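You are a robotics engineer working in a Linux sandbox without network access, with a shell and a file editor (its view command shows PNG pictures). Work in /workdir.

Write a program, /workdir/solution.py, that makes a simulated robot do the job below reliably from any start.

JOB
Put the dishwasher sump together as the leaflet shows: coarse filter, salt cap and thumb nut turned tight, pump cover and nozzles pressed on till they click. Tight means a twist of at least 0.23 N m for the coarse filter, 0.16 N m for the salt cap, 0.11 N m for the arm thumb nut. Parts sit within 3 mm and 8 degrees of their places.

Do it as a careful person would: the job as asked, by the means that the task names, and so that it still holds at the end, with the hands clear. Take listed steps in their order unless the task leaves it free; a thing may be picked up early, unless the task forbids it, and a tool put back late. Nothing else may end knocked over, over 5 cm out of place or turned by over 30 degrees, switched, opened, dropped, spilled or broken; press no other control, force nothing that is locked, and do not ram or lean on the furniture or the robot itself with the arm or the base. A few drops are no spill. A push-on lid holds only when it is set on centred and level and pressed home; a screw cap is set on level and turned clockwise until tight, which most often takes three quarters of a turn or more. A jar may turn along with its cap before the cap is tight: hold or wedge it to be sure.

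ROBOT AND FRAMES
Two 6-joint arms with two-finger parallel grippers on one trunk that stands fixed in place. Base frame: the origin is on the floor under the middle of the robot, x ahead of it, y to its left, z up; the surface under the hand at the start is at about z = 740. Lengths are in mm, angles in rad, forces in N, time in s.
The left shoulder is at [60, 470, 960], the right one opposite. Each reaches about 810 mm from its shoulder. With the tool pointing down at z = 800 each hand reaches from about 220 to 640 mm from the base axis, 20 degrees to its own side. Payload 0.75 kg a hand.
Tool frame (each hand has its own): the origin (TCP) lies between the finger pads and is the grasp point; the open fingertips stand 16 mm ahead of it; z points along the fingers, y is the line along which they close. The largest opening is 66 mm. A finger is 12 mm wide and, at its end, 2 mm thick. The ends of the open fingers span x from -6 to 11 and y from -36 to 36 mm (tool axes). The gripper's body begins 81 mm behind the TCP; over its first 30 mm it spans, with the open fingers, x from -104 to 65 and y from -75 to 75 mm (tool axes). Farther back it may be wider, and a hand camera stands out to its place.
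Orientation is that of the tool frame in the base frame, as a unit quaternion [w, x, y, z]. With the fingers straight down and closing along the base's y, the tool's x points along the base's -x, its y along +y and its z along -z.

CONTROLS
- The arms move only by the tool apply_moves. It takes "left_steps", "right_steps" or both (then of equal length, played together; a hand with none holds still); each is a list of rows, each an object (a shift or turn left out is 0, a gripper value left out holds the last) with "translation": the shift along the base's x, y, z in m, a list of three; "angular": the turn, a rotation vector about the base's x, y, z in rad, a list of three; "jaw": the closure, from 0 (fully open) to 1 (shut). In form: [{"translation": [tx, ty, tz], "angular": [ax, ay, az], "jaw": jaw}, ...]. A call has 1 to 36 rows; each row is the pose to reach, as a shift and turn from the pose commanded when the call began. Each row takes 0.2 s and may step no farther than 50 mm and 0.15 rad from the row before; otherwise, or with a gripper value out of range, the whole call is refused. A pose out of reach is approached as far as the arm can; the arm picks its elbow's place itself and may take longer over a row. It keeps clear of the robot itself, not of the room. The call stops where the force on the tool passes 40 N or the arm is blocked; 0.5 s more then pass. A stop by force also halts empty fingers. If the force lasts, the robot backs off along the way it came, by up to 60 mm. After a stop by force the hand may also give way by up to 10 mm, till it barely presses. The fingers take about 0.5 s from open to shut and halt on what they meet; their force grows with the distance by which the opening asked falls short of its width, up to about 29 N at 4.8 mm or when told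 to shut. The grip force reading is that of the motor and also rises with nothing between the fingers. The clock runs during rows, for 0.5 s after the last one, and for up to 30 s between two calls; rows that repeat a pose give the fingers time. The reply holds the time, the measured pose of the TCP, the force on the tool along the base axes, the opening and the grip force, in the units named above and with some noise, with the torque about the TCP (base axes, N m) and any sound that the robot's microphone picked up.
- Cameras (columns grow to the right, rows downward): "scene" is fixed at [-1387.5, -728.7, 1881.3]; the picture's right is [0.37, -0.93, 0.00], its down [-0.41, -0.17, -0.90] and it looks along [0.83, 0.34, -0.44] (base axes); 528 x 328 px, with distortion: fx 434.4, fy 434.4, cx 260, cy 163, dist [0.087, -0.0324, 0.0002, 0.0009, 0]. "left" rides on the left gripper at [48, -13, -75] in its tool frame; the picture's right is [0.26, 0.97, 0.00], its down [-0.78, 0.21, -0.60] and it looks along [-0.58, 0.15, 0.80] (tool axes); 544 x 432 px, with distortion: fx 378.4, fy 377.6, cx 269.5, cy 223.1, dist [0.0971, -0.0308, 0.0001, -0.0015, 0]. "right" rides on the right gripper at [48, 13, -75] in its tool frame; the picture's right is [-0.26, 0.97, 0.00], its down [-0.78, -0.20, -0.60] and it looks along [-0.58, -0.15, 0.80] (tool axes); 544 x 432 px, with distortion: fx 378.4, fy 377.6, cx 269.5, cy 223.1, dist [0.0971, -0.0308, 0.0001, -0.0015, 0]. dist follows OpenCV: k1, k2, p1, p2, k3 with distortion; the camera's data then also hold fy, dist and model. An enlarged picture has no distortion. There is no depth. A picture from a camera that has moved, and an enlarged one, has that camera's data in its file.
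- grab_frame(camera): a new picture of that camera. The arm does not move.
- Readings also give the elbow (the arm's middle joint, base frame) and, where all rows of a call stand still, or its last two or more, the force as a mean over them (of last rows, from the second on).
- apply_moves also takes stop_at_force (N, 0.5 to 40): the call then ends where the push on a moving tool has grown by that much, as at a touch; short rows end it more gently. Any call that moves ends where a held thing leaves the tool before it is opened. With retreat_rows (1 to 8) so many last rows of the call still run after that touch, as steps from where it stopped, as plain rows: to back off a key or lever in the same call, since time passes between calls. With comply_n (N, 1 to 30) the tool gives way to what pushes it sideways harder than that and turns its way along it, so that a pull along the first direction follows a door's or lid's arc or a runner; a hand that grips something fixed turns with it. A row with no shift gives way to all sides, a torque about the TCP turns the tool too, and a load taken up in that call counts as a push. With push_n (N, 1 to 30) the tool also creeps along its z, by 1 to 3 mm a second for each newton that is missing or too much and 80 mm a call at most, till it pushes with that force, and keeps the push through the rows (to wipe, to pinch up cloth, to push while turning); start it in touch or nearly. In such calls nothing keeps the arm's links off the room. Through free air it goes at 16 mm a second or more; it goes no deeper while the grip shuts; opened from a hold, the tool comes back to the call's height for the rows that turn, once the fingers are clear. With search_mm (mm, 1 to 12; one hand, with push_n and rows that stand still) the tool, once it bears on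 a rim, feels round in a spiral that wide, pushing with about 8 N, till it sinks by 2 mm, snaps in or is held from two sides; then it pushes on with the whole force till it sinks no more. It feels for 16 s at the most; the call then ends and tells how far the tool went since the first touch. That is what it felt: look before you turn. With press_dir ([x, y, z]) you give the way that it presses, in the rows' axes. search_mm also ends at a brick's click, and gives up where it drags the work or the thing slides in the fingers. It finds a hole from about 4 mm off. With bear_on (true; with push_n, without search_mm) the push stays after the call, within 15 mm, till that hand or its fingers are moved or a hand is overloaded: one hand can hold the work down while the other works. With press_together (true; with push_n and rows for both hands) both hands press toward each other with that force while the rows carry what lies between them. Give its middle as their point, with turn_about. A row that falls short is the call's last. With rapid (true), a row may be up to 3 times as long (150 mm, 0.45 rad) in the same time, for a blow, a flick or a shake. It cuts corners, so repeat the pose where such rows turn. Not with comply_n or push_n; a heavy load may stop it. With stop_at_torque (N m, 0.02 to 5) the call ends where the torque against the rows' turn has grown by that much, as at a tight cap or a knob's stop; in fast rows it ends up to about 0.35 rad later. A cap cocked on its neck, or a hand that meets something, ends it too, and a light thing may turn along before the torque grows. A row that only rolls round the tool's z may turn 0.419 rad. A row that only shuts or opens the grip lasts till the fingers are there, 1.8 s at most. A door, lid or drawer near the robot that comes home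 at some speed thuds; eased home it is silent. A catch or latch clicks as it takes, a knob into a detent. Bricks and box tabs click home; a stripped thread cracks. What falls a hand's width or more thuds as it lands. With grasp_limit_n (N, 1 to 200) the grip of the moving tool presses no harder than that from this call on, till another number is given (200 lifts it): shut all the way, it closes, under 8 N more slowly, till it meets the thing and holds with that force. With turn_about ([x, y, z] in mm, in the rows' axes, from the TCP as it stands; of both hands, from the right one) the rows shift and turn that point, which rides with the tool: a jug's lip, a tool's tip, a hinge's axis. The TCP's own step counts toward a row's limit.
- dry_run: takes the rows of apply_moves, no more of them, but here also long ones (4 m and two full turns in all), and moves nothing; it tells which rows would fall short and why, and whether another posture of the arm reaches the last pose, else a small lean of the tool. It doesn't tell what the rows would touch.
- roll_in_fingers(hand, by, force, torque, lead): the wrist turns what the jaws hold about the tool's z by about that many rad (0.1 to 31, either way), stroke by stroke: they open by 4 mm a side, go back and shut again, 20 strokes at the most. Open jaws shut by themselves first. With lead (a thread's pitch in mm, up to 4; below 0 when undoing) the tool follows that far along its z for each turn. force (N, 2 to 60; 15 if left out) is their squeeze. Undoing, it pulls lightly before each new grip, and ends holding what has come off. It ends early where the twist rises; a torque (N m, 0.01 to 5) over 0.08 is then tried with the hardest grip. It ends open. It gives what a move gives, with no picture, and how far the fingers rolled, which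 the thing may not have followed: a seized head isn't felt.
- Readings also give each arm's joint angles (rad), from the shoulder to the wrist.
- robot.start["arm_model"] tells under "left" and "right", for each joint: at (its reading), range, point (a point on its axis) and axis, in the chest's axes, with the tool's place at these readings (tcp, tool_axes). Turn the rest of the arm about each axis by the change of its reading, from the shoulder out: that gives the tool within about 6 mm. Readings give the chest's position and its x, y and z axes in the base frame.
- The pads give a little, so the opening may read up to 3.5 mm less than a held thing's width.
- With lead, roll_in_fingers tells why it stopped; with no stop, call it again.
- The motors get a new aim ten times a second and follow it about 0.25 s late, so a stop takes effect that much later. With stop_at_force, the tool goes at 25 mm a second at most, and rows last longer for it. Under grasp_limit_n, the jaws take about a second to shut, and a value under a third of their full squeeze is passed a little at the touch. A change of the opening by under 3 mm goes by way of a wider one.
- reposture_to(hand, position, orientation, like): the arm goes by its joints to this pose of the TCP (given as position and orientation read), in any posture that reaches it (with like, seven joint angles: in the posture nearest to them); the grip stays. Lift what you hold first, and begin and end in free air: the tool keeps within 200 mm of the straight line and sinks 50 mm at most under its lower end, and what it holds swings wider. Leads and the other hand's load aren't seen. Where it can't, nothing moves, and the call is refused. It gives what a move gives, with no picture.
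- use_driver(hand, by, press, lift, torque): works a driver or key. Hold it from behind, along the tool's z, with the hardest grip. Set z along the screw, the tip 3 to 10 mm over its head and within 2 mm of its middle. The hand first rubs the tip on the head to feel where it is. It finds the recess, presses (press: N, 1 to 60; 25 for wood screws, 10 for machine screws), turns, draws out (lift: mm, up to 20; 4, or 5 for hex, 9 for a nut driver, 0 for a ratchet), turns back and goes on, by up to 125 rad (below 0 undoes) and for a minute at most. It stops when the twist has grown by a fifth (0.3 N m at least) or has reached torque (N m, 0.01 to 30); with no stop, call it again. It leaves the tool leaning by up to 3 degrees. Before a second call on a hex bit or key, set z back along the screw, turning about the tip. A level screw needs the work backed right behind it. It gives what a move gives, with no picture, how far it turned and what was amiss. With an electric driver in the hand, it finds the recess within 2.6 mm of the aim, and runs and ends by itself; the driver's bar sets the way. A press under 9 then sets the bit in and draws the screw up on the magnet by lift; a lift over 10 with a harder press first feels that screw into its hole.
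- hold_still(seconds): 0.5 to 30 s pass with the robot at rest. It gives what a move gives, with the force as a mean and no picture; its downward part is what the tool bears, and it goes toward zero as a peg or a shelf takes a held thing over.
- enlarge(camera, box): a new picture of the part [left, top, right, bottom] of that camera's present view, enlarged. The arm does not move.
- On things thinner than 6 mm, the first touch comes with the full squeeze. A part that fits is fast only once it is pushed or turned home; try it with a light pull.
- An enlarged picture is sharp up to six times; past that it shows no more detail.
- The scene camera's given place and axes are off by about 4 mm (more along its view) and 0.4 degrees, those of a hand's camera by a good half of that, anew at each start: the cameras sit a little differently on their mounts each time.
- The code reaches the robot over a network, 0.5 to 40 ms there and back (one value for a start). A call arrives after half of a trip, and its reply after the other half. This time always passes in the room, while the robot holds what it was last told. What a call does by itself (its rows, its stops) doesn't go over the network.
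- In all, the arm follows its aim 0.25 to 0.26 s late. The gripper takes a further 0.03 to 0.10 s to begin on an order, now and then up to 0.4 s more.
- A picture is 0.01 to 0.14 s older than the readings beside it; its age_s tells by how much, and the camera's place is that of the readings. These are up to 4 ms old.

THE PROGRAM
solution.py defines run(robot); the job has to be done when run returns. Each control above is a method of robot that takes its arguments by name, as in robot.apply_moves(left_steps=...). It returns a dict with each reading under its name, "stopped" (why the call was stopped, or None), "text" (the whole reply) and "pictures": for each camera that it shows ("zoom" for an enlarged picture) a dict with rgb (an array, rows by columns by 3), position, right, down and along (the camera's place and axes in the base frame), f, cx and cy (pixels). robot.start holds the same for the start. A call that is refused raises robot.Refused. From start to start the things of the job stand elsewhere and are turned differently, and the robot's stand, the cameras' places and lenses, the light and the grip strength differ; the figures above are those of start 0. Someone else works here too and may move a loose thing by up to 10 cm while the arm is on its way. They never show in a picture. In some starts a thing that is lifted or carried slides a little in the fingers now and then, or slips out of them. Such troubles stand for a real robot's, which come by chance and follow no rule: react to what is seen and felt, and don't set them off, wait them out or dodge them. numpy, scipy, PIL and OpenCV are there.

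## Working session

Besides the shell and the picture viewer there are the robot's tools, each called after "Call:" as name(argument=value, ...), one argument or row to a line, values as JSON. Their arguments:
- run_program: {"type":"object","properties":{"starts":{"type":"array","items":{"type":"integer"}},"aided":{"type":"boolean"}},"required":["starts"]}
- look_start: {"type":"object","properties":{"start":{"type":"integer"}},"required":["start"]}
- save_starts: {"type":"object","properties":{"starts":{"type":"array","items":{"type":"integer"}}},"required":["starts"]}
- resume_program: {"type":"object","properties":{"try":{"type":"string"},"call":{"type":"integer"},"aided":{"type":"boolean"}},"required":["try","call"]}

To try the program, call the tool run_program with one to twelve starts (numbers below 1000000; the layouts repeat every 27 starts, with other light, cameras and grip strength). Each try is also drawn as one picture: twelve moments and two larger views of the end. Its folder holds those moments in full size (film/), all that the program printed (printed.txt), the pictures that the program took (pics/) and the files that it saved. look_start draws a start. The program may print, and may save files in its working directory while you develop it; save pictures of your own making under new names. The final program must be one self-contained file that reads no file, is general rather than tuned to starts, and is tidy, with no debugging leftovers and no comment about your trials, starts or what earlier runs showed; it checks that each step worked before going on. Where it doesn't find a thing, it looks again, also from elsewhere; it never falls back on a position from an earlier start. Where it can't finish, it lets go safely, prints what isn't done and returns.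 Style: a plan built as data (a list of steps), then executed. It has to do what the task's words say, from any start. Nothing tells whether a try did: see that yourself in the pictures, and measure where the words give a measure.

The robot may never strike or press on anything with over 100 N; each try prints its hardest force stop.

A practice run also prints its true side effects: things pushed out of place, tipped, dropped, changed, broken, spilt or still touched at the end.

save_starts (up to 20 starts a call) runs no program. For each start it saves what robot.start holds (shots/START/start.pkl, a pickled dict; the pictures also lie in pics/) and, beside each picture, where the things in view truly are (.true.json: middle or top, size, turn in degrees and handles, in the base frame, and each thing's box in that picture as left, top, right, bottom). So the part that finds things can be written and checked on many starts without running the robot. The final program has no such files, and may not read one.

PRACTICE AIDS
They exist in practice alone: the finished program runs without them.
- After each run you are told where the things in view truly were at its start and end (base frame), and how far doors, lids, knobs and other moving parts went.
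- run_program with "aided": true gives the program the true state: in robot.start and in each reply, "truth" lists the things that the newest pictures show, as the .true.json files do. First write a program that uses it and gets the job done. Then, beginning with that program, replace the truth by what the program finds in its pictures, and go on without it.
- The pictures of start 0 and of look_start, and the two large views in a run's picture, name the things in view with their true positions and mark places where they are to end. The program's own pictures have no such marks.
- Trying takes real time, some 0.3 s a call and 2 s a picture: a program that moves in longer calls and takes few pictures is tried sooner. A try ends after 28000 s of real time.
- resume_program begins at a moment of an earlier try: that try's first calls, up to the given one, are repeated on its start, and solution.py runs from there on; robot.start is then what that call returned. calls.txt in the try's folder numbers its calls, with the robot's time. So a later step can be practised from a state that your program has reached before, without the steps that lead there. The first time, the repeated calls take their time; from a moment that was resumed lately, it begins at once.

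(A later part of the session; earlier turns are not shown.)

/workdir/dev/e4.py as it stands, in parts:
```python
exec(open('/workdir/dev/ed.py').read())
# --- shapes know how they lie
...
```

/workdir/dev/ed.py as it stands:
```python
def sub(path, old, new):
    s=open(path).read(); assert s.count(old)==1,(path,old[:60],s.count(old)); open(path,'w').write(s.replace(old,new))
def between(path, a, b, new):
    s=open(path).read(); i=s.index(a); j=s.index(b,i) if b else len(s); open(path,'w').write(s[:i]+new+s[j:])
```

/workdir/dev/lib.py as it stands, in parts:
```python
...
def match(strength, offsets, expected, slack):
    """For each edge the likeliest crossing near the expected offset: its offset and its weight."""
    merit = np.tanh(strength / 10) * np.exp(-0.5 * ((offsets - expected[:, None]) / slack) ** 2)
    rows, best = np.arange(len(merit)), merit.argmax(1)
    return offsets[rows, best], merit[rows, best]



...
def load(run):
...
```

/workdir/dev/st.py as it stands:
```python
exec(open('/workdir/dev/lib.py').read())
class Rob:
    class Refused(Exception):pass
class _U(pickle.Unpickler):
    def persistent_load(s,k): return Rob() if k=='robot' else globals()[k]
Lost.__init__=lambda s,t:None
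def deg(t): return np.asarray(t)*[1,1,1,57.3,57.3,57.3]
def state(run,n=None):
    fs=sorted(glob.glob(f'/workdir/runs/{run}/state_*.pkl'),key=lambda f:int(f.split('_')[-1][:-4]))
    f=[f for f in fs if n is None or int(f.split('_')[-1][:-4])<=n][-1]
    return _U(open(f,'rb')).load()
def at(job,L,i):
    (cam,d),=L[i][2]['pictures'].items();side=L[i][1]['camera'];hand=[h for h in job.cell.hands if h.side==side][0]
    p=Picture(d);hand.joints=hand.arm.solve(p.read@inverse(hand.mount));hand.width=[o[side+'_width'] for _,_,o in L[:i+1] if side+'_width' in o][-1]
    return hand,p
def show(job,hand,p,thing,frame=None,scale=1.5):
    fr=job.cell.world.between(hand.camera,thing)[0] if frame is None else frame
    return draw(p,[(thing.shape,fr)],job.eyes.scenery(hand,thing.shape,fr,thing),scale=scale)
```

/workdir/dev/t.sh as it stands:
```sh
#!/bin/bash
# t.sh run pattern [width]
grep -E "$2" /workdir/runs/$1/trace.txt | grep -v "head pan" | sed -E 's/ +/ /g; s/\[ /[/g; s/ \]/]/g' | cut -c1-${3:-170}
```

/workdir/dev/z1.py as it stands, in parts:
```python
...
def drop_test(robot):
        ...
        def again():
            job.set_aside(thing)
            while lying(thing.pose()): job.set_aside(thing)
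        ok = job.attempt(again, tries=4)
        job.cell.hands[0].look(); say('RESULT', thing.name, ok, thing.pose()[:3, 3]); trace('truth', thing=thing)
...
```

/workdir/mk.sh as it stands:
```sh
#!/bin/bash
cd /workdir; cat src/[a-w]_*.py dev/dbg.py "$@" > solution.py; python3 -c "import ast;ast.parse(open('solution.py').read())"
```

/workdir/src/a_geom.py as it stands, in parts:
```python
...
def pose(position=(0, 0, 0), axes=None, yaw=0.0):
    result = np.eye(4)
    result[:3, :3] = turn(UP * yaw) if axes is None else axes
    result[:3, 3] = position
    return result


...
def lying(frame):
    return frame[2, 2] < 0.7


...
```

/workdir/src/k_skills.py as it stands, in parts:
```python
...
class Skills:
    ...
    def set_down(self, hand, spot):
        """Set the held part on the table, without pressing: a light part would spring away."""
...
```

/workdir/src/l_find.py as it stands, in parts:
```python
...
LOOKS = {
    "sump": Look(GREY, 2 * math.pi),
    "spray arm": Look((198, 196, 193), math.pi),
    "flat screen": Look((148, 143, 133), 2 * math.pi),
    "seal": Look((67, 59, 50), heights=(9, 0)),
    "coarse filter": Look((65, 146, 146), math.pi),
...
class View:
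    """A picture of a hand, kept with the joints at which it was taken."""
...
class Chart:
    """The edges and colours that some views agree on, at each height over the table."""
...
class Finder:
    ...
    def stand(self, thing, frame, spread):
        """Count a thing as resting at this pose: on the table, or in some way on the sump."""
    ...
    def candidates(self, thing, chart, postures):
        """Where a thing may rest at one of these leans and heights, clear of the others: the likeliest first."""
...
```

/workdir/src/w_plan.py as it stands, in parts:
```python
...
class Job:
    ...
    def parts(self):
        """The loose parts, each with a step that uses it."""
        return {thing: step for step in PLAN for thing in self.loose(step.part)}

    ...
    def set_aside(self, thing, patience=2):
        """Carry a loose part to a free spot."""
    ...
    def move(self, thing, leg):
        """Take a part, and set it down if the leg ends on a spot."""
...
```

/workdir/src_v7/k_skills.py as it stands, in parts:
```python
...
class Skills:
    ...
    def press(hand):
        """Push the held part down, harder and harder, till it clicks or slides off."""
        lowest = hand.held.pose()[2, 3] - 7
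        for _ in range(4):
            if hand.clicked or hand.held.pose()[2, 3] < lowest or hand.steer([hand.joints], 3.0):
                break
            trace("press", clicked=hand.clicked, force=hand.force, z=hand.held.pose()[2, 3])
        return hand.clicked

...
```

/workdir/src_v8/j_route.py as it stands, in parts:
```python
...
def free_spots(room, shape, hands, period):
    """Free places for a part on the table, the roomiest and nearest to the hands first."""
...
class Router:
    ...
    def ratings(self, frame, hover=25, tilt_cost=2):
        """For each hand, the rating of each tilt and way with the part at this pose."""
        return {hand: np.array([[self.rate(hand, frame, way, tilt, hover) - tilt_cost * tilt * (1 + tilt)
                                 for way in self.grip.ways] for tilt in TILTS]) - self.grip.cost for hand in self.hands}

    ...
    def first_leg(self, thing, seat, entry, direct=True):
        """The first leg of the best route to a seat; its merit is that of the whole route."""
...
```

```bash
cd /workdir && python3 - <<'E'
exec(open('/workdir/dev/ed.py').read())
sub('dev/z1.py','''            job.set_aside(thing)
            while lying(thing.pose()): job.set_aside(thing)
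''','''            for _ in range(4):
                router = job.router(job.parts()[thing].grip, thing); spot = free_spots(router.room, thing.shape, job.cell.hands, math.pi)[0]
                leg = router.first_leg(thing, router.ratings(spot)); job.move(thing, leg)
                if not leg.spots: return job.skills.set_down(leg.hand, spot @ pose(yaw=leg.yaw))
''')
E
cat > dev/a4.py <<'E'
# first survey with the present finder, on recorded pictures: top candidates against what was found then
exec(open('/workdir/dev/st.py').read())
def trace(*a,**k):pass
run=sys.argv[1];job,k=state(run,int(sorted(int(f.split('_')[-1][:-4]) for f in glob.glob(f'/workdir/runs/{run}/state_*'))[0]));L=load('/workdir/runs/'+run)
views=[View(*at(job,L,i)) for i in range(75) if 'survey' in L[i][2]]
f=job.finder;old={t:t.pose() for t in job.eyes.things};job.eyes.things=[f.sump];f.field=None;ch=Chart(views,gains=f.gains)
for t in f.all[1:]:
    c=sorted(f.candidates(t,ch,[(0,h) for h in LOOKS[t.name].heights]),key=lambda m:-m[0])
    d=[min(math.dist(fr[:3,3],o[:3,3]) for u,o in old.items() if u.name==t.name) for s,fr in c[:3]]
    print(t.name[:6],[f'{s:.2f}/{e:.0f}' for (s,_),e in zip(c,d)],end=' ');f.stand(t,c[0][1],3)
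E
python3 dev/a4.py 039_start321; ./mk.sh dev/z1.py
```

```text
spray  ['0.70/1', '0.38/45', '0.38/46'] flat s ['0.57/1', '0.35/16', '0.34/133'] seal ['0.77/1', '0.59/10', '0.31/698'] coarse ['0.56/1', '0.11/697', '0.10/548'] salt c ['0.72/2', '0.54/258', '0.21/137'] fine f ['0.86/0', '0.54/96', '0.50/303'] pump c ['0.89/2', '0.69/565', '0.66/529'] bearin ['0.77/1', '0.30/204', '0.29/136'] blue n ['0.61/2', '0.61/2', '0.25/85'] blue n ['0.61/2', '0.25/85', '0.09/218'] orange ['0.59/1', '0.56/1', '0.33/143'] orange ['0.56/1', '0.33/143', '0.27/381'] thumb  ['0.62/2', '0.44/523', '0.33/284'] impell ['0.28/1', '0.25/74', '0.18/615'] 
```

Call:
run_program(
  starts=[344,334,324,329,341,337,327,1,4,8,12,18],
  aided=true,
)

```text
start 344: the program ran to its end; ended at 706 s after 333 calls; force stops 0; side effects: none; picture: runs/040_start344/film.png
truly, at the start (base frame, mm): dishwasher sump middle [636.0, -64.0, 798.0], turned -93.0 degrees; sump seal middle [468.0, 166.0, 751.0], turned -89.0 degrees; flat screen middle [657.0, 152.0, 750.0], turned 110.0 degrees; fine filter middle [385.0, 204.0, 769.0], turned -26.0 degrees; pump impeller middle [739.0, -356.0, 753.0], turned -86.0 degrees; bearing ring middle [677.0, -222.0, 744.0], turned -160.0 degrees; spray arm middle [410.0, -55.0, 750.0], turned -90.0 degrees; coarse filter middle [671.0, -322.0, 773.0], turned 88.0 degrees; pump cover middle [544.0, -286.0, 756.0], turned -65.0 degrees; salt cap middle [422.0, -297.0, 750.0], turned 66.0 degrees; arm thumb nut middle [345.0, -58.0, 749.0], turned -43.0 degrees; blue nozzle middle [503.0, -131.0, 747.0], turned 179.0 degrees; orange nozzle middle [485.0, 106.0, 749.0], turned 28.0 degrees; blue nozzle middle [457.0, -35.0, 747.0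], turned -96.0 degrees; orange nozzle middle [516.0, -203.0, 749.0], turned -147.0 degrees; seal rest middle [468.0, 166.0, 744.0], turned -89.0 degrees
truly, at the end (base frame, mm): dishwasher sump middle [570.0, -67.0, 798.0], turned -92.0 degrees; sump seal middle [564.0, 1.0, 788.0], turned 150.0 degrees; flat screen middle [583.0, -13.0, 806.0], turned -95.0 degrees; fine filter middle [385.0, 204.0, 769.0], turned -26.0 degrees; pump impeller middle [526.0, -76.0, 799.0], turned -153.0 degrees; spray arm middle [410.0, -55.0, 750.0], turned -90.0 degrees; coarse filter middle [368.0, 63.0, 773.0], turned 179.0 degrees; pump cover middle [544.0, -286.0, 756.0], turned -65.0 degrees; salt cap middle [422.0, -297.0, 750.0], turned 66.0 degrees; arm thumb nut middle [345.0, -58.0, 749.0], turned -43.0 degrees; blue nozzle middle [382.0, -223.0, 747.0], turned 180.0 degrees; orange nozzle middle [516.0, -203.0, 749.0], turned -147.0 degrees; outlet pipe middle [410.0, 305.0, 777.0], turned -90.0 degrees; yellow baby bottle middle [500.0, -405.0, 796.0], turned -90.0 degrees; bottle teat middle [415.0, -400.0, 758.0], turned -90.0 degrees; bottle teat middle [415.0, -468.0, 758.0], turned -90.0 degrees
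Not done: flat screen, pump cover, fine filter, salt cap, bearing ring, coarse filter, spray arm, thumb nut, blue nozzle, blue nozzle, orange nozzle, orange nozzle (no hand can bring the flat screen to its place).
calls 334 min 30 cpu 340 MB 260 troubles 6

start 334: the program ran to its end; ended at 1593 s after 1183 calls; force stops 0; side effects: none; picture: runs/040_start334/film.png
truly, at the start (base frame, mm): dishwasher sump middle [525.0, -165.0, 798.0], turned -90.0 degrees; sump seal middle [402.0, 69.0, 751.0], turned -93.0 degrees; flat screen middle [576.0, 55.0, 750.0], turned 105.0 degrees; fine filter middle [279.0, 110.0, 769.0], turned 27.0 degrees; pump impeller middle [408.0, -162.0, 753.0], turned 130.0 degrees; bearing ring middle [419.0, -222.0, 744.0], turned 178.0 degrees; spray arm middle [290.0, -112.0, 750.0], turned -86.0 degrees; coarse filter middle [604.0, -404.0, 773.0], turned -12.0 degrees; pump cover middle [438.0, -399.0, 756.0], turned -56.0 degrees; salt cap middle [327.0, -349.0, 750.0], turned 73.0 degrees; arm thumb nut middle [529.0, -339.0, 749.0], turned 150.0 degrees; blue nozzle middle [349.0, -218.0, 747.0], turned 151.0 degrees; orange nozzle middle [638.0, -146.0, 749.0], turned -14.0 degrees; orange nozzle middle [456.0, -325.0, 749.0], turned 171.0 degrees; yellow baby bottle middle [400.0, -505.0, 796.0], turned -90.0 degrees; green baby bottle middle [485.0, -505.0, 796.0], turned -90.0 degrees
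truly, at the end (base frame, mm): dishwasher sump middle [523.0, -167.0, 798.0], turned -89.0 degrees; flat screen middle [522.0, -98.0, 800.0], turned -89.0 degrees; pump impeller middle [479.0, -177.0, 799.0], turned 140.0 degrees; bearing ring middle [557.0, -176.0, 828.0], turned -139.0 degrees; spray arm middle [557.0, -175.0, 842.0], turned -87.0 degrees; coarse filter middle [513.0, -99.0, 795.0], turned -170.0 degrees; pump cover middle [479.0, -177.0, 802.0], turned -35.0 degrees; salt cap middle [492.0, -253.0, 798.0], turned 75.0 degrees; arm thumb nut middle [557.0, -176.0, 855.0], turned 169.0 degrees; blue nozzle middle [560.0, -235.0, 853.0], turned 135.0 degrees; orange nozzle middle [551.0, -70.0, 855.0], turned 30.0 degrees; orange nozzle middle [563.0, -281.0, 855.0], turned 135.0 degrees; yellow baby bottle middle [400.0, -505.0, 796.0], turned -90.0 degrees; upturned half bowl middle [460.0, 385.0, 793.0], turned -90.0 degrees; bottle teat middle [315.0, -500.0, 758.0], turned -90.0 degrees; green baby bottle middle [485.0, -505.0, 796.0], turned -90.0 degrees
The sump is put together.
calls 1184 min 55 cpu 232 MB 259 troubles 1

start 324: the program ran to its end; ended at 1660 s after 1131 calls; force stops 0; side effects: none; picture: runs/040_start324/film.png
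truly, at the start (base frame, mm): dishwasher sump middle [525.0, 35.0, 798.0], turned -90.0 degrees; sump seal middle [321.0, 192.0, 751.0], turned -115.0 degrees; flat screen middle [595.0, 259.0, 750.0], turned -91.0 degrees; fine filter middle [408.0, 163.0, 769.0], turned 172.0 degrees; pump impeller middle [658.0, -44.0, 753.0], turned -141.0 degrees; bearing ring middle [403.0, -176.0, 744.0], turned 133.0 degrees; spray arm middle [322.0, -31.0, 750.0], turned -83.0 degrees; coarse filter middle [630.0, -207.0, 773.0], turned 179.0 degrees; pump cover middle [494.0, -223.0, 756.0], turned 18.0 degrees; salt cap middle [483.0, -139.0, 750.0], turned 168.0 degrees; arm thumb nut middle [403.0, -37.0, 749.0], turned -76.0 degrees; blue nozzle middle [347.0, 291.0, 747.0], turned -119.0 degrees; orange nozzle middle [414.0, -228.0, 749.0], turned -119.0 degrees; blue nozzle middle [409.0, -93.0, 747.0], turned -109.0 degrees; orange nozzle middle [283.0, -196.0, 749.0], turned 14.0 degrees; seal rest middle [321.0, 192.0, 744.0], turned -115.0 degrees
truly, at the end (base frame, mm): dishwasher sump middle [501.0, 69.0, 798.0], turned -90.0 degrees; flat screen middle [501.0, 137.0, 800.0], turned -91.0 degrees; spray arm middle [535.0, 59.0, 842.0], turned -93.0 degrees; coarse filter middle [493.0, 137.0, 795.0], turned 30.0 degrees; pump cover middle [457.0, 59.0, 802.0], turned 118.0 degrees; salt cap middle [468.0, -17.0, 798.0], turned 179.0 degrees; arm thumb nut middle [535.0, 59.0, 855.0], turned -86.0 degrees; blue nozzle middle [538.0, 119.0, 853.0], turned -121.0 degrees; orange nozzle middle [530.0, -46.0, 855.0], turned 39.0 degrees; orange nozzle middle [540.0, 165.0, 855.0], turned 51.0 degrees; outlet pipe middle [310.0, 405.0, 777.0], turned -90.0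 degrees; dip tube middle [395.0, 447.0, 774.0], turned -90.0 degrees; trap cup middle [393.0, 367.0, 764.0], turned -90.0 degrees; yellow baby bottle middle [400.0, -305.0, 796.0], turned -90.0 degrees; bottle teat middle [315.0, -436.0, 758.0], turned -90.0 degrees; bottle teat middle [315.0, -368.0, 758.0], turned -90.0 degrees
The sump is put together.
calls 1132 min 51 cpu 288 MB 256 troubles 0

start 329: the program ran to its end; ended at 1818 s after 1218 calls; force stops 0; side effects: none; picture: runs/040_start329/film.png
truly, at the start (base frame, mm): dishwasher sump middle [526.0, 72.0, 798.0], turned -174.0 degrees; sump seal middle [420.0, 224.0, 751.0], turned -87.0 degrees; flat screen middle [563.0, 229.0, 750.0], turned 94.0 degrees; fine filter middle [283.0, 282.0, 769.0], turned -170.0 degrees; pump impeller middle [448.0, -142.0, 753.0], turned 52.0 degrees; spray arm middle [324.0, 62.0, 750.0], turned -98.0 degrees; coarse filter middle [273.0, -192.0, 773.0], turned 74.0 degrees; pump cover middle [623.0, -119.0, 756.0], turned 111.0 degrees; salt cap middle [413.0, -215.0, 750.0], turned -172.0 degrees; arm thumb nut middle [508.0, -155.0, 749.0], turned 173.0 degrees; blue nozzle middle [468.0, -77.0, 747.0], turned 55.0 degrees; orange nozzle middle [480.0, -225.0, 749.0], turned 138.0 degrees; blue nozzle middle [352.0, 299.0, 747.0], turned -172.0 degrees; orange nozzle middle [566.0, -249.0, 749.0], turned -164.0 degrees; yellow baby bottle middle [400.0, -305.0, 796.0], turned -90.0 degrees; bottle teat middle [315.0, -300.0, 758.0], turned -90.0 degrees
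truly, at the end (base frame, mm): dishwasher sump middle [521.0, 78.0, 798.0], turned -178.0 degrees; flat screen middle [588.0, 81.0, 800.0], turned -177.0 degrees; fine filter middle [589.0, 89.0, 779.0], turned 33.0 degrees; spray arm middle [512.0, 44.0, 842.0], turned 2.0 degrees; coarse filter middle [588.0, 89.0, 795.0], turned -77.0 degrees; pump cover middle [509.0, 122.0, 802.0], turned 93.0 degrees; salt cap middle [433.0, 107.0, 798.0], turned 170.0 degrees; arm thumb nut middle [512.0, 44.0, 855.0], turned -128.0 degrees; blue nozzle middle [572.0, 46.0, 853.0], turned 105.0 degrees; blue nozzle middle [452.0, 41.0, 853.0], turned 171.0 degrees; orange nozzle middle [618.0, 48.0, 855.0], turned -51.0 degrees; outlet pipe middle [310.0, 405.0, 777.0], turned -90.0 degrees; dip tube middle [395.0, 447.0, 774.0], turned -90.0 degrees; trap cup middle [393.0, 367.0, 764.0], turned -90.0 degrees; yellow baby bottle middle [400.0, -305.0, 796.0], turned -90.0 degrees; bottle teat middle [315.0, -436.0, 758.0], turned -90.0 degrees
The sump is put together.
calls 1219 min 57 cpu 281 MB 270 troubles 1

start 341: the program ran to its end; ended at 1617 s after 1112 calls; force stops 0; side effects: none; picture: runs/040_start341/film.png
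truly, at the start (base frame, mm): dishwasher sump middle [554.0, 114.0, 798.0], turned -88.0 degrees; sump seal middle [398.0, 258.0, 751.0], turned -94.0 degrees; flat screen middle [552.0, 321.0, 750.0], turned -95.0 degrees; fine filter middle [318.0, 295.0, 769.0], turned -158.0 degrees; pump impeller middle [559.0, -167.0, 753.0], turned 152.0 degrees; bearing ring middle [381.0, 94.0, 744.0], turned 59.0 degrees; spray arm middle [299.0, 92.0, 750.0], turned -95.0 degrees; coarse filter middle [386.0, -31.0, 773.0], turned 1.0 degrees; pump cover middle [713.0, -146.0, 756.0], turned -68.0 degrees; salt cap middle [424.0, -142.0, 750.0], turned -114.0 degrees; arm thumb nut middle [442.0, 101.0, 749.0], turned 168.0 degrees; blue nozzle middle [373.0, 30.0, 747.0], turned 41.0 degrees; orange nozzle middle [320.0, -184.0, 749.0], turned 144.0 degrees; blue nozzle middle [500.0, -106.0, 747.0], turned 63.0 degrees; orange nozzle middle [289.0, 369.0, 749.0], turned -41.0 degrees; seal rest middle [398.0, 258.0, 744.0], turned -94.0 degrees
truly, at the end (base frame, mm): dishwasher sump middle [544.0, 123.0, 798.0], turned -90.0 degrees; flat screen middle [545.0, 191.0, 800.0], turned -89.0 degrees; spray arm middle [578.0, 114.0, 842.0], turned -90.0 degrees; coarse filter middle [536.0, 191.0, 795.0], turned -156.0 degrees; pump cover middle [500.0, 113.0, 802.0], turned -39.0 degrees; salt cap middle [513.0, 37.0, 798.0], turned 36.0 degrees; arm thumb nut middle [578.0, 113.0, 855.0], turned 166.0 degrees; blue nozzle middle [578.0, 174.0, 853.0], turned 72.0 degrees; orange nozzle middle [579.0, 8.0, 855.0], turned 175.0 degrees; blue nozzle middle [579.0, 54.0, 853.0], turned 114.0 degrees; orange nozzle middle [578.0, 219.0, 855.0], turned -38.0 degrees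; trap cup middle [393.0, 417.0, 764.0], turned -90.0 degrees; vent insert middle [315.0, -475.0, 749.0], turned -90.0 degrees; trap body middle [485.0, 461.0, 777.0], turned -90.0 degrees; pink collar middle [410.0, -455.0, 749.0], turned -90.0 degrees; yellow baby bottle middle [400.0, -255.0, 796.0], turned -90.0 degrees
The sump is put together.
calls 1113 min 51 cpu 227 MB 260 troubles 0

start 337: the program ran to its end; ended at 1809 s after 1215 calls; force stops 0; side effects: none; picture: runs/040_start337/film.png
truly, at the start (base frame, mm): dishwasher sump middle [565.0, 9.0, 798.0], turned -96.0 degrees; sump seal middle [401.0, 192.0, 751.0], turned -64.0 degrees; flat screen middle [541.0, 212.0, 750.0], turned -97.0 degrees; fine filter middle [374.0, 74.0, 769.0], turned -71.0 degrees; pump impeller middle [434.0, -26.0, 753.0], turned 116.0 degrees; bearing ring middle [293.0, -264.0, 744.0], turned -108.0 degrees; spray arm middle [299.0, -9.0, 750.0], turned -89.0 degrees; coarse filter middle [557.0, -174.0, 773.0], turned -29.0 degrees; pump cover middle [621.0, -281.0, 756.0], turned 60.0 degrees; salt cap middle [404.0, -198.0, 750.0], turned -26.0 degrees; arm thumb nut middle [529.0, -249.0, 749.0], turned -115.0 degrees; blue nozzle middle [251.0, -71.0, 747.0], turned -93.0 degrees; orange nozzle middle [376.0, -118.0, 749.0], turned 77.0 degrees; blue nozzle middle [424.0, -291.0, 747.0], turned 51.0 degrees; orange nozzle middle [386.0, -280.0, 749.0], turned -10.0 degrees; yellow baby bottle middle [400.0, -355.0, 796.0], turned -90.0 degrees
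truly, at the end (base frame, mm): dishwasher sump middle [547.0, -14.0, 798.0], turned -106.0 degrees; flat screen middle [566.0, 51.0, 800.0], turned -106.0 degrees; fine filter middle [558.0, 53.0, 779.0], turned -64.0 degrees; bearing ring middle [577.0, -33.0, 828.0], turned 87.0 degrees; spray arm middle [576.0, -33.0, 842.0], turned -106.0 degrees; coarse filter middle [558.0, 53.0, 795.0], turned -180.0 degrees; pump cover middle [502.0, -12.0, 802.0], turned 155.0 degrees; salt cap middle [493.0, -88.0, 798.0], turned -14.0 degrees; arm thumb nut middle [577.0, -33.0, 855.0], turned 7.0 degrees; blue nozzle middle [593.0, 24.0, 853.0], turned 21.0 degrees; orange nozzle middle [606.0, 68.0, 855.0], turned 101.0 degrees; blue nozzle middle [559.0, -91.0, 853.0], turned -164.0 degrees; orange nozzle middle [547.0, -135.0, 855.0], turned 44.0 degrees; yellow baby bottle middle [400.0, -355.0, 796.0], turned -90.0 degrees; outlet pipe middle [310.0, 355.0, 777.0], turned -90.0 degrees; dip tube middle [395.0, 397.0, 774.0], turned -90.0 degrees
The sump is put together.
calls 1216 min 55 cpu 245 MB 244 troubles 1

start 327: the program ran to its end; ended at 1679 s after 1137 calls; force stops 0; side effects: none; picture: runs/040_start327/film.png
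truly, at the start (base frame, mm): dishwasher sump middle [565.0, 51.0, 798.0], turned -101.0 degrees; sump seal middle [382.0, 313.0, 751.0], turned -91.0 degrees; flat screen middle [526.0, 288.0, 750.0], turned 146.0 degrees; fine filter middle [291.0, 338.0, 769.0], turned 111.0 degrees; pump impeller middle [289.0, -148.0, 753.0], turned -6.0 degrees; bearing ring middle [263.0, 72.0, 744.0], turned 31.0 degrees; spray arm middle [329.0, 141.0, 750.0], turned -91.0 degrees; coarse filter middle [695.0, -191.0, 773.0], turned 9.0 degrees; pump cover middle [507.0, -135.0, 756.0], turned 24.0 degrees; salt cap middle [381.0, -105.0, 750.0], turned -121.0 degrees; arm thumb nut middle [309.0, -91.0, 749.0], turned 90.0 degrees; blue nozzle middle [417.0, 77.0, 747.0], turned -112.0 degrees; orange nozzle middle [435.0, 165.0, 749.0], turned -176.0 degrees; orange nozzle middle [377.0, -3.0, 749.0], turned 64.0 degrees; seal rest middle [382.0, 313.0, 744.0], turned -91.0 degrees; trap cup middle [393.0, 417.0, 764.0], turned -90.0 degrees
truly, at the end (base frame, mm): dishwasher sump middle [546.0, 56.0, 798.0], turned -101.0 degrees; flat screen middle [559.0, 122.0, 800.0], turned -101.0 degrees; bearing ring middle [577.0, 39.0, 828.0], turned -143.0 degrees; spray arm middle [577.0, 40.0, 842.0], turned -98.0 degrees; coarse filter middle [551.0, 124.0, 795.0], turned -119.0 degrees; pump cover middle [501.0, 54.0, 802.0], turned 63.0 degrees; salt cap middle [498.0, -23.0, 798.0], turned -121.0 degrees; arm thumb nut middle [577.0, 39.0, 855.0], turned 137.0 degrees; blue nozzle middle [585.0, 99.0, 853.0], turned -102.0 degrees; orange nozzle middle [563.0, -65.0, 855.0], turned 138.0 degrees; blue nozzle middle [569.0, -19.0, 853.0], turned -133.0 degrees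; orange nozzle middle [592.0, 145.0, 855.0], turned 96.0 degrees; outlet pipe middle [310.0, 455.0, 777.0], turned -90.0 degrees; trap cup middle [393.0, 417.0, 764.0], turned -90.0 degrees; dip tube middle [395.0, 497.0, 774.0], turned -90.0 degrees; bottle teat middle [315.0, -386.0, 758.0], turned -90.0 degrees
The sump is put together.
calls 1138 min 51 cpu 229 MB 261 troubles 0

start 1: the program ran to its end; ended at 1896 s after 960 calls; force stops 0; side effects: none; picture: runs/040_start1/film.png
truly, at the start (base frame, mm): dishwasher sump middle [519.0, -60.0, 798.0], turned -84.0 degrees; sump seal middle [431.0, 188.0, 751.0], turned -90.0 degrees; flat screen middle [578.0, 138.0, 750.0], turned -100.0 degrees; fine filter middle [310.0, 244.0, 769.0], turned 95.0 degrees; pump impeller middle [477.0, -233.0, 753.0], turned -132.0 degrees; bearing ring middle [316.0, -108.0, 744.0], turned -59.0 degrees; spray arm middle [391.0, -65.0, 750.0], turned -91.0 degrees; coarse filter middle [594.0, -257.0, 773.0], turned 69.0 degrees; pump cover middle [457.0, -305.0, 756.0], turned -77.0 degrees; salt cap middle [361.0, -308.0, 750.0], turned -141.0 degrees; arm thumb nut middle [284.0, -308.0, 749.0], turned 69.0 degrees; blue nozzle middle [240.0, -31.0, 747.0], turned 62.0 degrees; orange nozzle middle [390.0, 98.0, 749.0], turned -104.0 degrees; blue nozzle middle [306.0, -196.0, 747.0], turned 168.0 degrees; orange nozzle middle [331.0, 76.0, 749.0], turned -13.0 degrees; seal rest middle [431.0, 188.0, 744.0], turned -90.0 degrees
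truly, at the end (base frame, mm): dishwasher sump middle [519.0, -60.0, 798.0], turned -84.0 degrees; sump seal middle [448.0, 118.0, 742.0], turned -101.0 degrees; flat screen middle [570.0, 133.0, 750.0], turned 89.0 degrees; fine filter middle [298.0, -92.0, 769.0], turned 96.0 degrees; pump impeller middle [344.0, -32.0, 753.0], turned -83.0 degrees; bearing ring middle [298.0, -3.0, 744.0], turned -20.0 degrees; spray arm middle [387.0, -64.0, 750.0], turned -92.0 degrees; coarse filter middle [298.0, 193.0, 773.0], turned 111.0 degrees; pump cover middle [345.0, 104.0, 756.0], turned 4.0 degrees; salt cap middle [371.0, -258.0, 750.0], turned -171.0 degrees; arm thumb nut middle [344.0, 13.0, 749.0], turned 99.0 degrees; blue nozzle middle [299.0, 118.0, 747.0], turned -26.0 degrees; orange nozzle middle [299.0, 45.0, 749.0], turned -135.0 degrees; blue nozzle middle [297.0, -166.0, 747.0], turned -173.0 degrees; orange nozzle middle [328.0, 58.0, 749.0], turned -24.0 degrees; yellow baby bottle middle [400.0, -405.0, 796.0], turned -90.0 degrees
calls 961 min 51 cpu 629 MB 360 troubles 15

start 4: the program ran to its end; ended at 1771 s after 892 calls; force stops 0; side effects: none; picture: runs/040_start4/film.png
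truly, at the start (base frame, mm): dishwasher sump middle [523.0, 4.0, 798.0], turned -98.0 degrees; sump seal middle [397.0, 222.0, 751.0], turned -95.0 degrees; flat screen middle [545.0, 195.0, 750.0], turned -90.0 degrees; fine filter middle [316.0, 213.0, 769.0], turned 26.0 degrees; pump impeller middle [322.0, -172.0, 753.0], turned -132.0 degrees; bearing ring middle [455.0, -164.0, 744.0], turned 150.0 degrees; spray arm middle [310.0, -5.0, 750.0], turned -90.0 degrees; coarse filter middle [594.0, -283.0, 773.0], turned -10.0 degrees; pump cover middle [484.0, -234.0, 756.0], turned -27.0 degrees; salt cap middle [370.0, -249.0, 750.0], turned -108.0 degrees; arm thumb nut middle [257.0, -163.0, 749.0], turned 107.0 degrees; blue nozzle middle [494.0, 280.0, 747.0], turned -138.0 degrees; blue nozzle middle [384.0, -6.0, 747.0], turned -108.0 degrees; orange nozzle middle [371.0, 43.0, 749.0], turned -26.0 degrees; trap cup middle [393.0, 317.0, 764.0], turned -90.0 degrees; seal rest middle [397.0, 222.0, 744.0], turned -95.0 degrees
truly, at the end (base frame, mm): dishwasher sump middle [522.0, 4.0, 798.0], turned -98.0 degrees; sump seal middle [387.0, -15.0, 742.0], turned -96.0 degrees; flat screen middle [299.0, 183.0, 750.0], turned 0.0 degrees; fine filter middle [406.0, -172.0, 769.0], turned 176.0 degrees; pump impeller middle [313.0, -194.0, 753.0], turned -132.0 degrees; bearing ring middle [343.0, 17.0, 744.0], turned 150.0 degrees; spray arm middle [300.0, -14.0, 750.0], turned -90.0 degrees; coarse filter middle [391.0, 122.0, 773.0], turned -85.0 degrees; pump cover middle [478.0, -178.0, 756.0], turned -16.0 degrees; salt cap middle [389.0, -238.0, 750.0], turned -118.0 degrees; arm thumb nut middle [372.0, -72.0, 749.0], turned 97.0 degrees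; blue nozzle middle [416.0, 48.0, 747.0], turned -79.0 degrees; yellow baby bottle middle [400.0, -355.0, 796.0], turned -90.0 degrees; outlet pipe middle [310.0, 355.0, 777.0], turned -90.0 degrees; dip tube middle [395.0, 397.0, 774.0], turned -90.0 degrees; trap cup middle [393.0, 317.0, 764.0], turned -90.0 degrees
calls 893 min 49 cpu 590 MB 355 troubles 15

start 8: the program ran to its end; ended at 1400 s after 721 calls; force stops 0; side effects: none; picture: runs/040_start8/film.png
truly, at the start (base frame, mm): dishwasher sump middle [522.0, -43.0, 798.0], turned -89.0 degrees; sump seal middle [437.0, 169.0, 751.0], turned -79.0 degrees; flat screen middle [610.0, 156.0, 750.0], turned -106.0 degrees; fine filter middle [317.0, 178.0, 769.0], turned -120.0 degrees; pump impeller middle [383.0, -24.0, 753.0], turned 120.0 degrees; bearing ring middle [622.0, -239.0, 744.0], turned -51.0 degrees; spray arm middle [283.0, -46.0, 750.0], turned -94.0 degrees; coarse filter middle [604.0, -321.0, 773.0], turned -150.0 degrees; pump cover middle [367.0, -195.0, 756.0], turned -133.0 degrees; salt cap middle [323.0, -286.0, 750.0], turned 66.0 degrees; arm thumb nut middle [439.0, -302.0, 749.0], turned -45.0 degrees; blue nozzle middle [404.0, 55.0, 747.0], turned -133.0 degrees; orange nozzle middle [662.0, -118.0, 749.0], turned 140.0 degrees; blue nozzle middle [363.0, -131.0, 747.0], turned 69.0 degrees; orange nozzle middle [541.0, -269.0, 749.0], turned -84.0 degrees; yellow baby bottle middle [400.0, -405.0, 796.0], turned -90.0 degrees
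truly, at the end (base frame, mm): dishwasher sump middle [522.0, -43.0, 798.0], turned -89.0 degrees; sump seal middle [435.0, -242.0, 742.0], turned -137.0 degrees; flat screen middle [610.0, 156.0, 750.0], turned -106.0 degrees; fine filter middle [332.0, 166.0, 769.0], turned -120.0 degrees; pump impeller middle [393.0, -32.0, 753.0], turned 112.0 degrees; bearing ring middle [377.0, 102.0, 744.0], turned -30.0 degrees; spray arm middle [283.0, -46.0, 750.0], turned -94.0 degrees; coarse filter middle [407.0, 58.0, 773.0], turned -41.0 degrees; pump cover middle [344.0, -197.0, 756.0], turned -133.0 degrees; salt cap middle [348.0, 28.0, 750.0], turned 96.0 degrees; arm thumb nut middle [332.0, -31.0, 749.0], turned -35.0 degrees; yellow baby bottle middle [400.0, -405.0, 796.0], turned -90.0 degrees; upturned half bowl middle [460.0, 485.0, 793.0], turned -90.0 degrees; dip tube middle [395.0, 347.0, 774.0], turned -90.0 degrees; outlet pipe middle [310.0, 305.0, 777.0], turned -90.0 degrees; bottle teat middle [315.0, -400.0, 758.0], turned -90.0 degrees
calls 722 min 41 cpu 494 MB 364 troubles 19

start 12: the program ran to its end; ended at 1636 s after 789 calls; force stops 0; side effects: none; picture: runs/040_start12/film.png
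truly, at the start (base frame, mm): dishwasher sump middle [575.0, 85.0, 798.0], turned -90.0 degrees; sump seal middle [417.0, 320.0, 751.0], turned -63.0 degrees; flat screen middle [634.0, 285.0, 750.0], turned -75.0 degrees; fine filter middle [440.0, 40.0, 769.0], turned -25.0 degrees; pump impeller middle [557.0, -101.0, 753.0], turned -85.0 degrees; bearing ring middle [324.0, -76.0, 744.0], turned -175.0 degrees; spray arm middle [369.0, 126.0, 750.0], turned -92.0 degrees; coarse filter middle [648.0, -165.0, 773.0], turned 75.0 degrees; pump cover middle [530.0, -171.0, 756.0], turned 179.0 degrees; salt cap middle [445.0, -130.0, 750.0], turned -90.0 degrees; arm thumb nut middle [305.0, 86.0, 749.0], turned -79.0 degrees; blue nozzle middle [412.0, -42.0, 747.0], turned 143.0 degrees; orange nozzle middle [675.0, 181.0, 749.0], turned -166.0 degrees; blue nozzle middle [503.0, -106.0, 747.0], turned 161.0 degrees; orange nozzle middle [359.0, -198.0, 749.0], turned -72.0 degrees; yellow baby bottle middle [450.0, -255.0, 796.0], turned -90.0 degrees
truly, at the end (base frame, mm): dishwasher sump middle [575.0, 85.0, 798.0], turned -90.0 degrees; sump seal middle [360.0, -151.0, 742.0], turned 67.0 degrees; flat screen middle [447.0, 134.0, 750.0], turned 0.0 degrees; fine filter middle [448.0, 30.0, 769.0], turned -25.0 degrees; pump impeller middle [542.0, -104.0, 753.0], turned -85.0 degrees; bearing ring middle [324.0, -76.0, 744.0], turned -175.0 degrees; spray arm middle [374.0, 89.0, 750.0], turned -89.0 degrees; coarse filter middle [669.0, -129.0, 764.0], turned 148.0 degrees; pump cover middle [464.0, -59.0, 756.0], turned -105.0 degrees; salt cap middle [450.0, -149.0, 750.0], turned -90.0 degrees; arm thumb nut middle [404.0, -89.0, 749.0],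 turned -100.0 degrees; blue nozzle middle [418.0, -14.0, 747.0], turned -159.0 degrees; orange nozzle middle [675.0, 181.0, 749.0], turned -166.0 degrees; orange nozzle middle [329.0, -19.0, 749.0], turned -104.0 degrees; outlet pipe middle [360.0, 455.0, 777.0], turned -90.0 degrees; trap cup middle [443.0, 417.0, 764.0], turned -90.0 degrees
calls 790 min 48 cpu 609 MB 370 troubles 16

start 18: the program ran to its end; ended at 2108 s after 986 calls; force stops 0; side effects: none; picture: runs/040_start18/film.png
truly, at the start (base frame, mm): dishwasher sump middle [537.0, -46.0, 798.0], turned 79.0 degrees; sump seal middle [402.0, 167.0, 751.0], turned -99.0 degrees; flat screen middle [539.0, 151.0, 750.0], turned -92.0 degrees; fine filter middle [383.0, 17.0, 769.0], turned -120.0 degrees; pump impeller middle [587.0, -232.0, 753.0], turned -66.0 degrees; bearing ring middle [357.0, -323.0, 744.0], turned -21.0 degrees; spray arm middle [310.0, -55.0, 750.0], turned -90.0 degrees; coarse filter middle [771.0, -320.0, 773.0], turned -66.0 degrees; pump cover middle [666.0, -252.0, 756.0], turned 174.0 degrees; salt cap middle [398.0, -248.0, 750.0], turned 111.0 degrees; arm thumb nut middle [252.0, -88.0, 749.0], turned -40.0 degrees; orange nozzle middle [509.0, 223.0, 749.0], turned -7.0 degrees; blue nozzle middle [294.0, 251.0, 747.0], turned -143.0 degrees; orange nozzle middle [492.0, -225.0, 749.0], turned 158.0 degrees; seal rest middle [402.0, 167.0, 744.0], turned -99.0 degrees; trap cup middle [393.0, 267.0, 764.0], turned -90.0 degrees
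truly, at the end (base frame, mm): dishwasher sump middle [537.0, -46.0, 798.0], turned 78.0 degrees; sump seal middle [402.0, 167.0, 751.0], turned -99.0 degrees; flat screen middle [633.0, 153.0, 750.0], turned 89.0 degrees; fine filter middle [398.0, 17.0, 769.0], turned -125.0 degrees; pump impeller middle [587.0, -232.0, 753.0], turned -66.0 degrees; bearing ring middle [353.0, -13.0, 744.0], turned -13.0 degrees; spray arm middle [291.0, -46.0, 750.0], turned -91.0 degrees; coarse filter middle [381.0, -148.0, 773.0], turned 130.0 degrees; pump cover middle [308.0, 138.0, 756.0], turned -145.0 degrees; salt cap middle [367.0, 93.0, 750.0], turned -179.0 degrees; arm thumb nut middle [382.0, -73.0, 749.0], turned -51.0 degrees; orange nozzle middle [509.0, 223.0, 749.0], turned -7.0 degrees; yellow baby bottle middle [400.0, -405.0, 796.0], turned -90.0 degrees; dip tube middle [395.0, 347.0, 774.0], turned -90.0 degrees; upturned half bowl middle [460.0, 485.0, 793.0], turned -90.0 degrees; outlet pipe middle [310.0, 305.0, 777.0], turned -90.0 degrees
calls 987 min 54 cpu 649 MB 375 troubles 14
```

```bash
cd /workdir; dev/t.sh 040_start344 "TROUBLE|prospect|route|room|way|held|entered|shut|seated|STOP|candidate thing flat" 190 | sed -n '1,200p' | awk '!/candidate/ || NR>5' | uniq -f1 | tail -42
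```

```text
[119] shut hand right thing sump width 43.60 expected 43 miss [0.28 0.39 0.77]
[130] route seal left merit -22.51 tilt,way,yaw [33. 80. -30.] [] 
[138] shut hand left thing seal width 58.40 expected 61 miss [0.45 -0.38 -0.53]
[140] held thing seal change [0.21 -0.02 0.26 0.14 0.37 0.]
[154] entered thing seal entered True entry 10.50 clicked False off [0.31 0.44 0.37 -0.96 -0.11 -0.07]
[160] seated thing seal free 1.00 off [0.09 0.47 -0.07 -0.29 -0.21 -0.] home 1.00 felt True
[160] room thing impeller other coarse filter now -104.05
[160] route coarse filter right merit -14.13 tilt,way,yaw [24. -120. 180.] [[370.0, 60.0, 0.0]] 
[169] shut hand right thing coarse filter width 50.80 expected 51.20 miss [0.17 -0.17 0.94]
[171] held thing coarse filter change [0.12 -0.01 -0.32 -0.21 -0.21 0.28]
[180] route impeller right merit -43.43 tilt,way,yaw [57. -30. -30.] [[370.0, -105.0, 0.0]] 
[188] shut hand right thing impeller width 12.00 expected 12.60 miss [0.42 0.15 0.37]
[190] held thing impeller change [-0.36 0.02 -0.25 0.02 -0.04 0.]
[199] route impeller right merit -4.14 tilt,way,yaw [15. 80. 50.] [] 
[207] shut hand right thing impeller width 11.60 expected 12.60 miss [-0.12 0.02 0.43]
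[209] held thing impeller change [-0.04 0.06 0.15 -0.07 0.12 0.]
[222] entered thing impeller entered True entry 15.40 clicked False off [0.42 0.33 -0.39 0.07 0.62 -0.19]
[228] seated thing impeller free 0.57 off [0.27 -0.75 0.28 -0.06 0.05 0.] home 0.53 felt True
[228] route flat screen left merit -52.14 tilt,way,yaw [24. 180. 0.] [[580.0, 150.0, 150.0], [595.0, 150.0, -150.0]] 
[236] shut hand left thing flat screen width 7.20 expected 8.00 miss [0.45 0.6 -0.71]
[238] held thing flat screen change [1.33 -0.16 -0.91 0.17 -0.58 0.54]
[248] route flat screen left merit -38.82 tilt,way,yaw [24. 110.05 0.] [[595.0, 150.0, -150.0]] 
[259] shut hand left thing flat screen width 33.20 expected 32.80 miss [0.46 -0.72 2.61]
[261] held thing flat screen change [0.92 -0.04 -0.09 0.15 -1.24 -1.21]
[271] route flat screen left merit -27.04 tilt,way,yaw [48. 69.95 0.] [] 
[279] shut hand left thing flat screen width 33.60 expected 32.80 miss [0.93 0.18 0.44]
[281] held thing flat screen change [0.33 -0.32 0.37 0.24 -0.41 1.7]
[295] entered thing flat screen entered False entry 6.60 clicked False off [0.35 0.12 5.68 0.16 0.9 0.72]
[297] STOPPED stopped in row 5 (left hand): the held thing left the tool; the commanded pose is now the measured one
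[298] TROUBLE what the flat screen is not where it was
[318] candidate thing flat screen at [586. -14. 793.] up 1.00 share 0.58 count 377 gap 0.34
[320] candidate thing flat screen at [582. -14. 800.] up 1.00 share 0.75 count 248 gap 0.46
[320] route flat screen left merit -37.82 tilt,way,yaw [51. 69.95 0.] [] 
[325] TROUBLE what the left arm was stopped: out of reach
[325] route flat screen left merit -36.36 tilt,way,yaw [57. 69.95 0.] [] 
[332] TROUBLE what the fingers did not get down round the flat screen
[332] route flat screen right merit -113.94 tilt,way,yaw [54. 101.46 0.] [] 
[332] TROUBLE what no hand can bring the flat screen to its place
[332] route flat screen right merit -113.94 tilt,way,yaw [54. 101.46 0.] [] 
[332] TROUBLE what no hand can bring the flat screen to its place
[332] route flat screen right merit -113.94 tilt,way,yaw [54. 101.46 0.] [] 
[332] TROUBLE what no hand can bring the flat screen to its place
```

```bash
cd /workdir && cat > dev/drops.py <<'E'
import re,sys,glob,pickle
for run in sys.argv[1:]:
    T=open(f'/workdir/runs/{run}/trace.txt').read().split('\n');L=pickle.load(open(f'/workdir/runs/{run}/log.pkl','rb'))
    def tr(i,name,near):
        import math
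        c=[t for t in L[i][2].get('truth',[]) if name in t['name'] and ('rest' not in t['name'])]
        return min(c,key=lambda t:math.dist(t['centre'][:2],near[:2])) if c else None
    for k,l in enumerate(T):
        m=re.match(r'\[(\d+)\] DROP (.*) high (\S+) from \[(.*)\]',l)
        if not m:continue
        i=int(m[1]);name=m[2];at=[float(x) for x in m[4].split()]
        e=next((j for j in range(k,len(T)) if 'RESULT' in T[j]),len(T)-1);iend=int(re.match(r'\[(\d+)',T[e])[1]) if T[e] else len(L)-1
        t=next((x for j in range(i+1,min(iend,i+30)) if (x:=tr(j,name,at))),None)
        seg=T[k:e];c=[re.search(r'up (\S+) share (\S+)',x).groups() for x in seg if 'candidate' in x]
        print(run[-2:],i,name[:6],'h',int(float(m[3])),'->',t and ([int(v) for v in t['centre']],t['tilt'],'d',int(((t['centre'][0]-at[0])**2+(t['centre'][1]-at[1])**2)**.5)),'OK' if 'True' in T[e] else 'FAIL',iend-i,[f'{float(u):.0f}/{s}' for u,s in c][:4],[x.split('what ')[-1][-24:] for x in seg if 'TROUBLE' in x][1:3])
E
python3 dev/drops.py 040_start1 040_start4 040_start8 040_start12 040_start18 | tr -d "'" | cut -c1-180
```

```text
t1 108 bearin h -1 -> ([491, -86, 801], 0, d, 4) OK 41 [1/0.76] []
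t1 164 orange h 56 -> ([332, 74, 749], 0, d, 5) OK 43 [1/0.90] []
t1 221 fine f h 50 -> ([312, 243, 769], 0, d, 4) OK 43 [1/0.88] []
t1 282 blue n h 15 -> ([242, -31, 747], 0, d, 4) OK 47 [1/0.82] []
t1 344 spray  h 34 -> ([392, -65, 750], 0, d, 4) OK 44 [1/0.97] []
t1 401 coarse h 46 -> ([611, -219, 764], 81, d, 38) OK 62 [0/0.82] []
t1 477 thumb  h 42 -> ([286, -308, 749], 0, d, 1) OK 40 [1/0.61] []
t1 531 salt c h -1 -> ([513, -108, 804], 18, d, 3) OK 44 [1/0.66] []
t1 589 impell h 58 -> ([478, -234, 753], 0, d, 4) OK 39 [1/0.72] []
t1 641 pump c h 70 -> ([457, -304, 756], 0, d, 3) OK 44 [1/0.70] []
t1 699 seal h 19 -> ([432, 184, 751], 0, d, 6) OK 40 [1/1.00] []
t1 753 blue n h -1 -> ([485, -131, 809], 0, d, 3) OK 46 [0/0.36, 0/0.33, 1/0.84] []
t1 813 orange h 13 -> ([391, 97, 749], 0, d, 2) OK 42 [1/0.92] []
t1 867 flat s h 35 -> ([579, 138, 750], 0, d, 2) OK 92 [1/0.86, 1/0.87] [reen is not where it was]
t4 114 coarse h 37 -> ([586, -243, 764], 81, d, 37) OK 53 [0/0.79] [ round the coarse filter]
t4 180 thumb  h 51 -> ([261, -160, 749], 0, d, 4) OK 40 [1/0.59] []
t4 234 salt c h 9 -> ([374, -248, 750], 0, d, 4) OK 40 [1/0.67] []
t4 289 orange h -1 -> ([477, 101, 799], 0, d, 3) OK 42 [1/0.77] []
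t4 345 spray  h 32 -> ([310, -5, 750], 0, d, 3) OK 44 [1/0.77] []
t4 403 fine f h 51 -> ([316, 211, 769], 0, d, 3) OK 43 [1/0.91] []
t4 460 impell h 72 -> ([323, -172, 753], 0, d, 3) OK 42 [1/0.65] []
t4 514 bearin h -1 -> ([469, -63, 806], 0, d, 4) OK 41 [1/0.75] []
t4 570 orange h 69 -> ([304, 150, 749], 0, d, 3) OK 44 [1/0.92] []
t4 629 blue n h 69 -> ([495, 279, 747], 0, d, 3) OK 41 [1/0.91] []
t4 683 flat s h 9 -> ([547, 195, 750], 0, d, 3) OK 40 [1/0.89] []
t4 735 seal h 5 -> ([399, 220, 751], 0, d, 3) OK 45 [1/1.00] []
t4 796 pump c h 70 -> ([485, -234, 756], 0, d, 3) OK 40 [1/0.70] []
t4 849 blue n h 19 -> ([385, -9, 747], 0, d, 2) OK 42 [1/0.90] []
t8 108 salt c h 56 -> ([324, -284, 750], 0, d, 9) OK 40 [1/0.70] []
t8 162 blue n h 71 -> ([404, 54, 747], 0, d, 8) OK 43 [1/0.88] []
t8 218 bearin h -1 -> ([496, -56, 801], 0, d, 7) OK 42 [1/0.74] []
t8 273 thumb  h 27 -> ([441, -302, 749], 0, d, 10) OK 41 [1/0.63] []
t8 327 impell h -1 -> ([459, -82, 805], 27, d, 16) OK 41 [1/0.66] []
t8 381 blue n h 7 -> ([364, -131, 747], 0, d, 8) OK 42 [1/0.88] []
t8 437 pump c h 50 -> ([368, -196, 756], 0, d, 10) OK 40 [1/0.72] []
t8 491 seal h 10 -> ([439, 167, 751], 0, d, 7) OK 65 [1/1.00] []
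t8 568 orange h 50 -> ([540, -272, 749], 0, d, 10) OK 41 [1/0.94] []
t8 623 fine f h 0 -> ([318, 179, 769], 0, d, 7) OK 41 [1/0.93] []
t8 680 coarse h 58 -> ([603, -321, 773], 0, d, 11) OK 40 [1/0.73] []
12 114 orange h 70 -> ([362, -195, 749], 0, d, 3) OK 42 [1/0.88] []
12 171 spray  h 43 -> ([370, 123, 750], 0, d, 3) OK 42 [1/0.84] []
12 227 seal h 14 -> ([421, 316, 751], 0, d, 1) OK 47 [1/1.00] []
12 309 pump c h 9 -> ([590, -171, 756], 0, d, 3) OK 44 [1/0.69] []
12 367 salt c h 13 -> ([444, -133, 750], 0, d, 5) OK 43 [1/0.66] []
12 422 blue n h 10 -> ([529, -88, 747], 180, d, 30) OK 47 [1/0.70] []
12 482 thumb  h 12 -> ([306, 90, 749], 0, d, 5) OK 45 [1/0.59] []
12 540 impell h 18 -> ([561, -98, 753], 0, d, 4) OK 45 [1/0.82] []
12 599 flat s h 11 -> ([634, 285, 750], 0, d, 2) OK 39 [1/0.83] []
12 652 blue n h 9 -> ([415, -37, 747], 0, d, 3) OK 42 [1/0.84] []
12 708 coarse h 12 -> ([669, -129, 764], 81, d, 37) FAIL 24 [0/0.68] [arse filter to its place, arse filter to its place]
12 746 fine f h 40 -> ([441, 38, 769], 0, d, 2) OK 42 [1/0.83] []
18 116 thumb  h 62 -> ([253, -88, 749], 0, d, 3) OK 47 [1/0.61, 0/0.29] []
18 197 fine f h 53 -> ([398, 77, 769], 0, d, 9) OK 42 [1/0.95] []
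18 253 pump c h 15 -> ([671, -249, 756], 0, d, 3) OK 40 [1/0.68] []
18 309 flat s h 50 -> ([539, 151, 750], 0, d, 4) OK 70 [1/0.90] []
18 393 salt c h 33 -> ([401, -247, 750], 0, d, 4) OK 39 [1/0.67] []
18 446 coarse h 26 -> ([725, -329, 764], 81, d, 48) OK 47 [0/0.72] []
18 506 orange h -1 -> ([520, -113, 759], 180, d, 33) FAIL 292 [0/0.04, 0/0.42, 1/0.13, 1/0.13] [zzle is not where it was, zzle is not where it was]
18 811 bearin h -1 -> ([554, -166, 790], 0, d, 3) OK 41 [1/0.72] []
18 864 blue n h 10 -> ([273, -317, 747], 0, d, 5) OK 65 [1/0.82] []
18 943 spray  h 11 -> ([311, -53, 750], 0, d, 4) OK 42 [1/0.81] []
```

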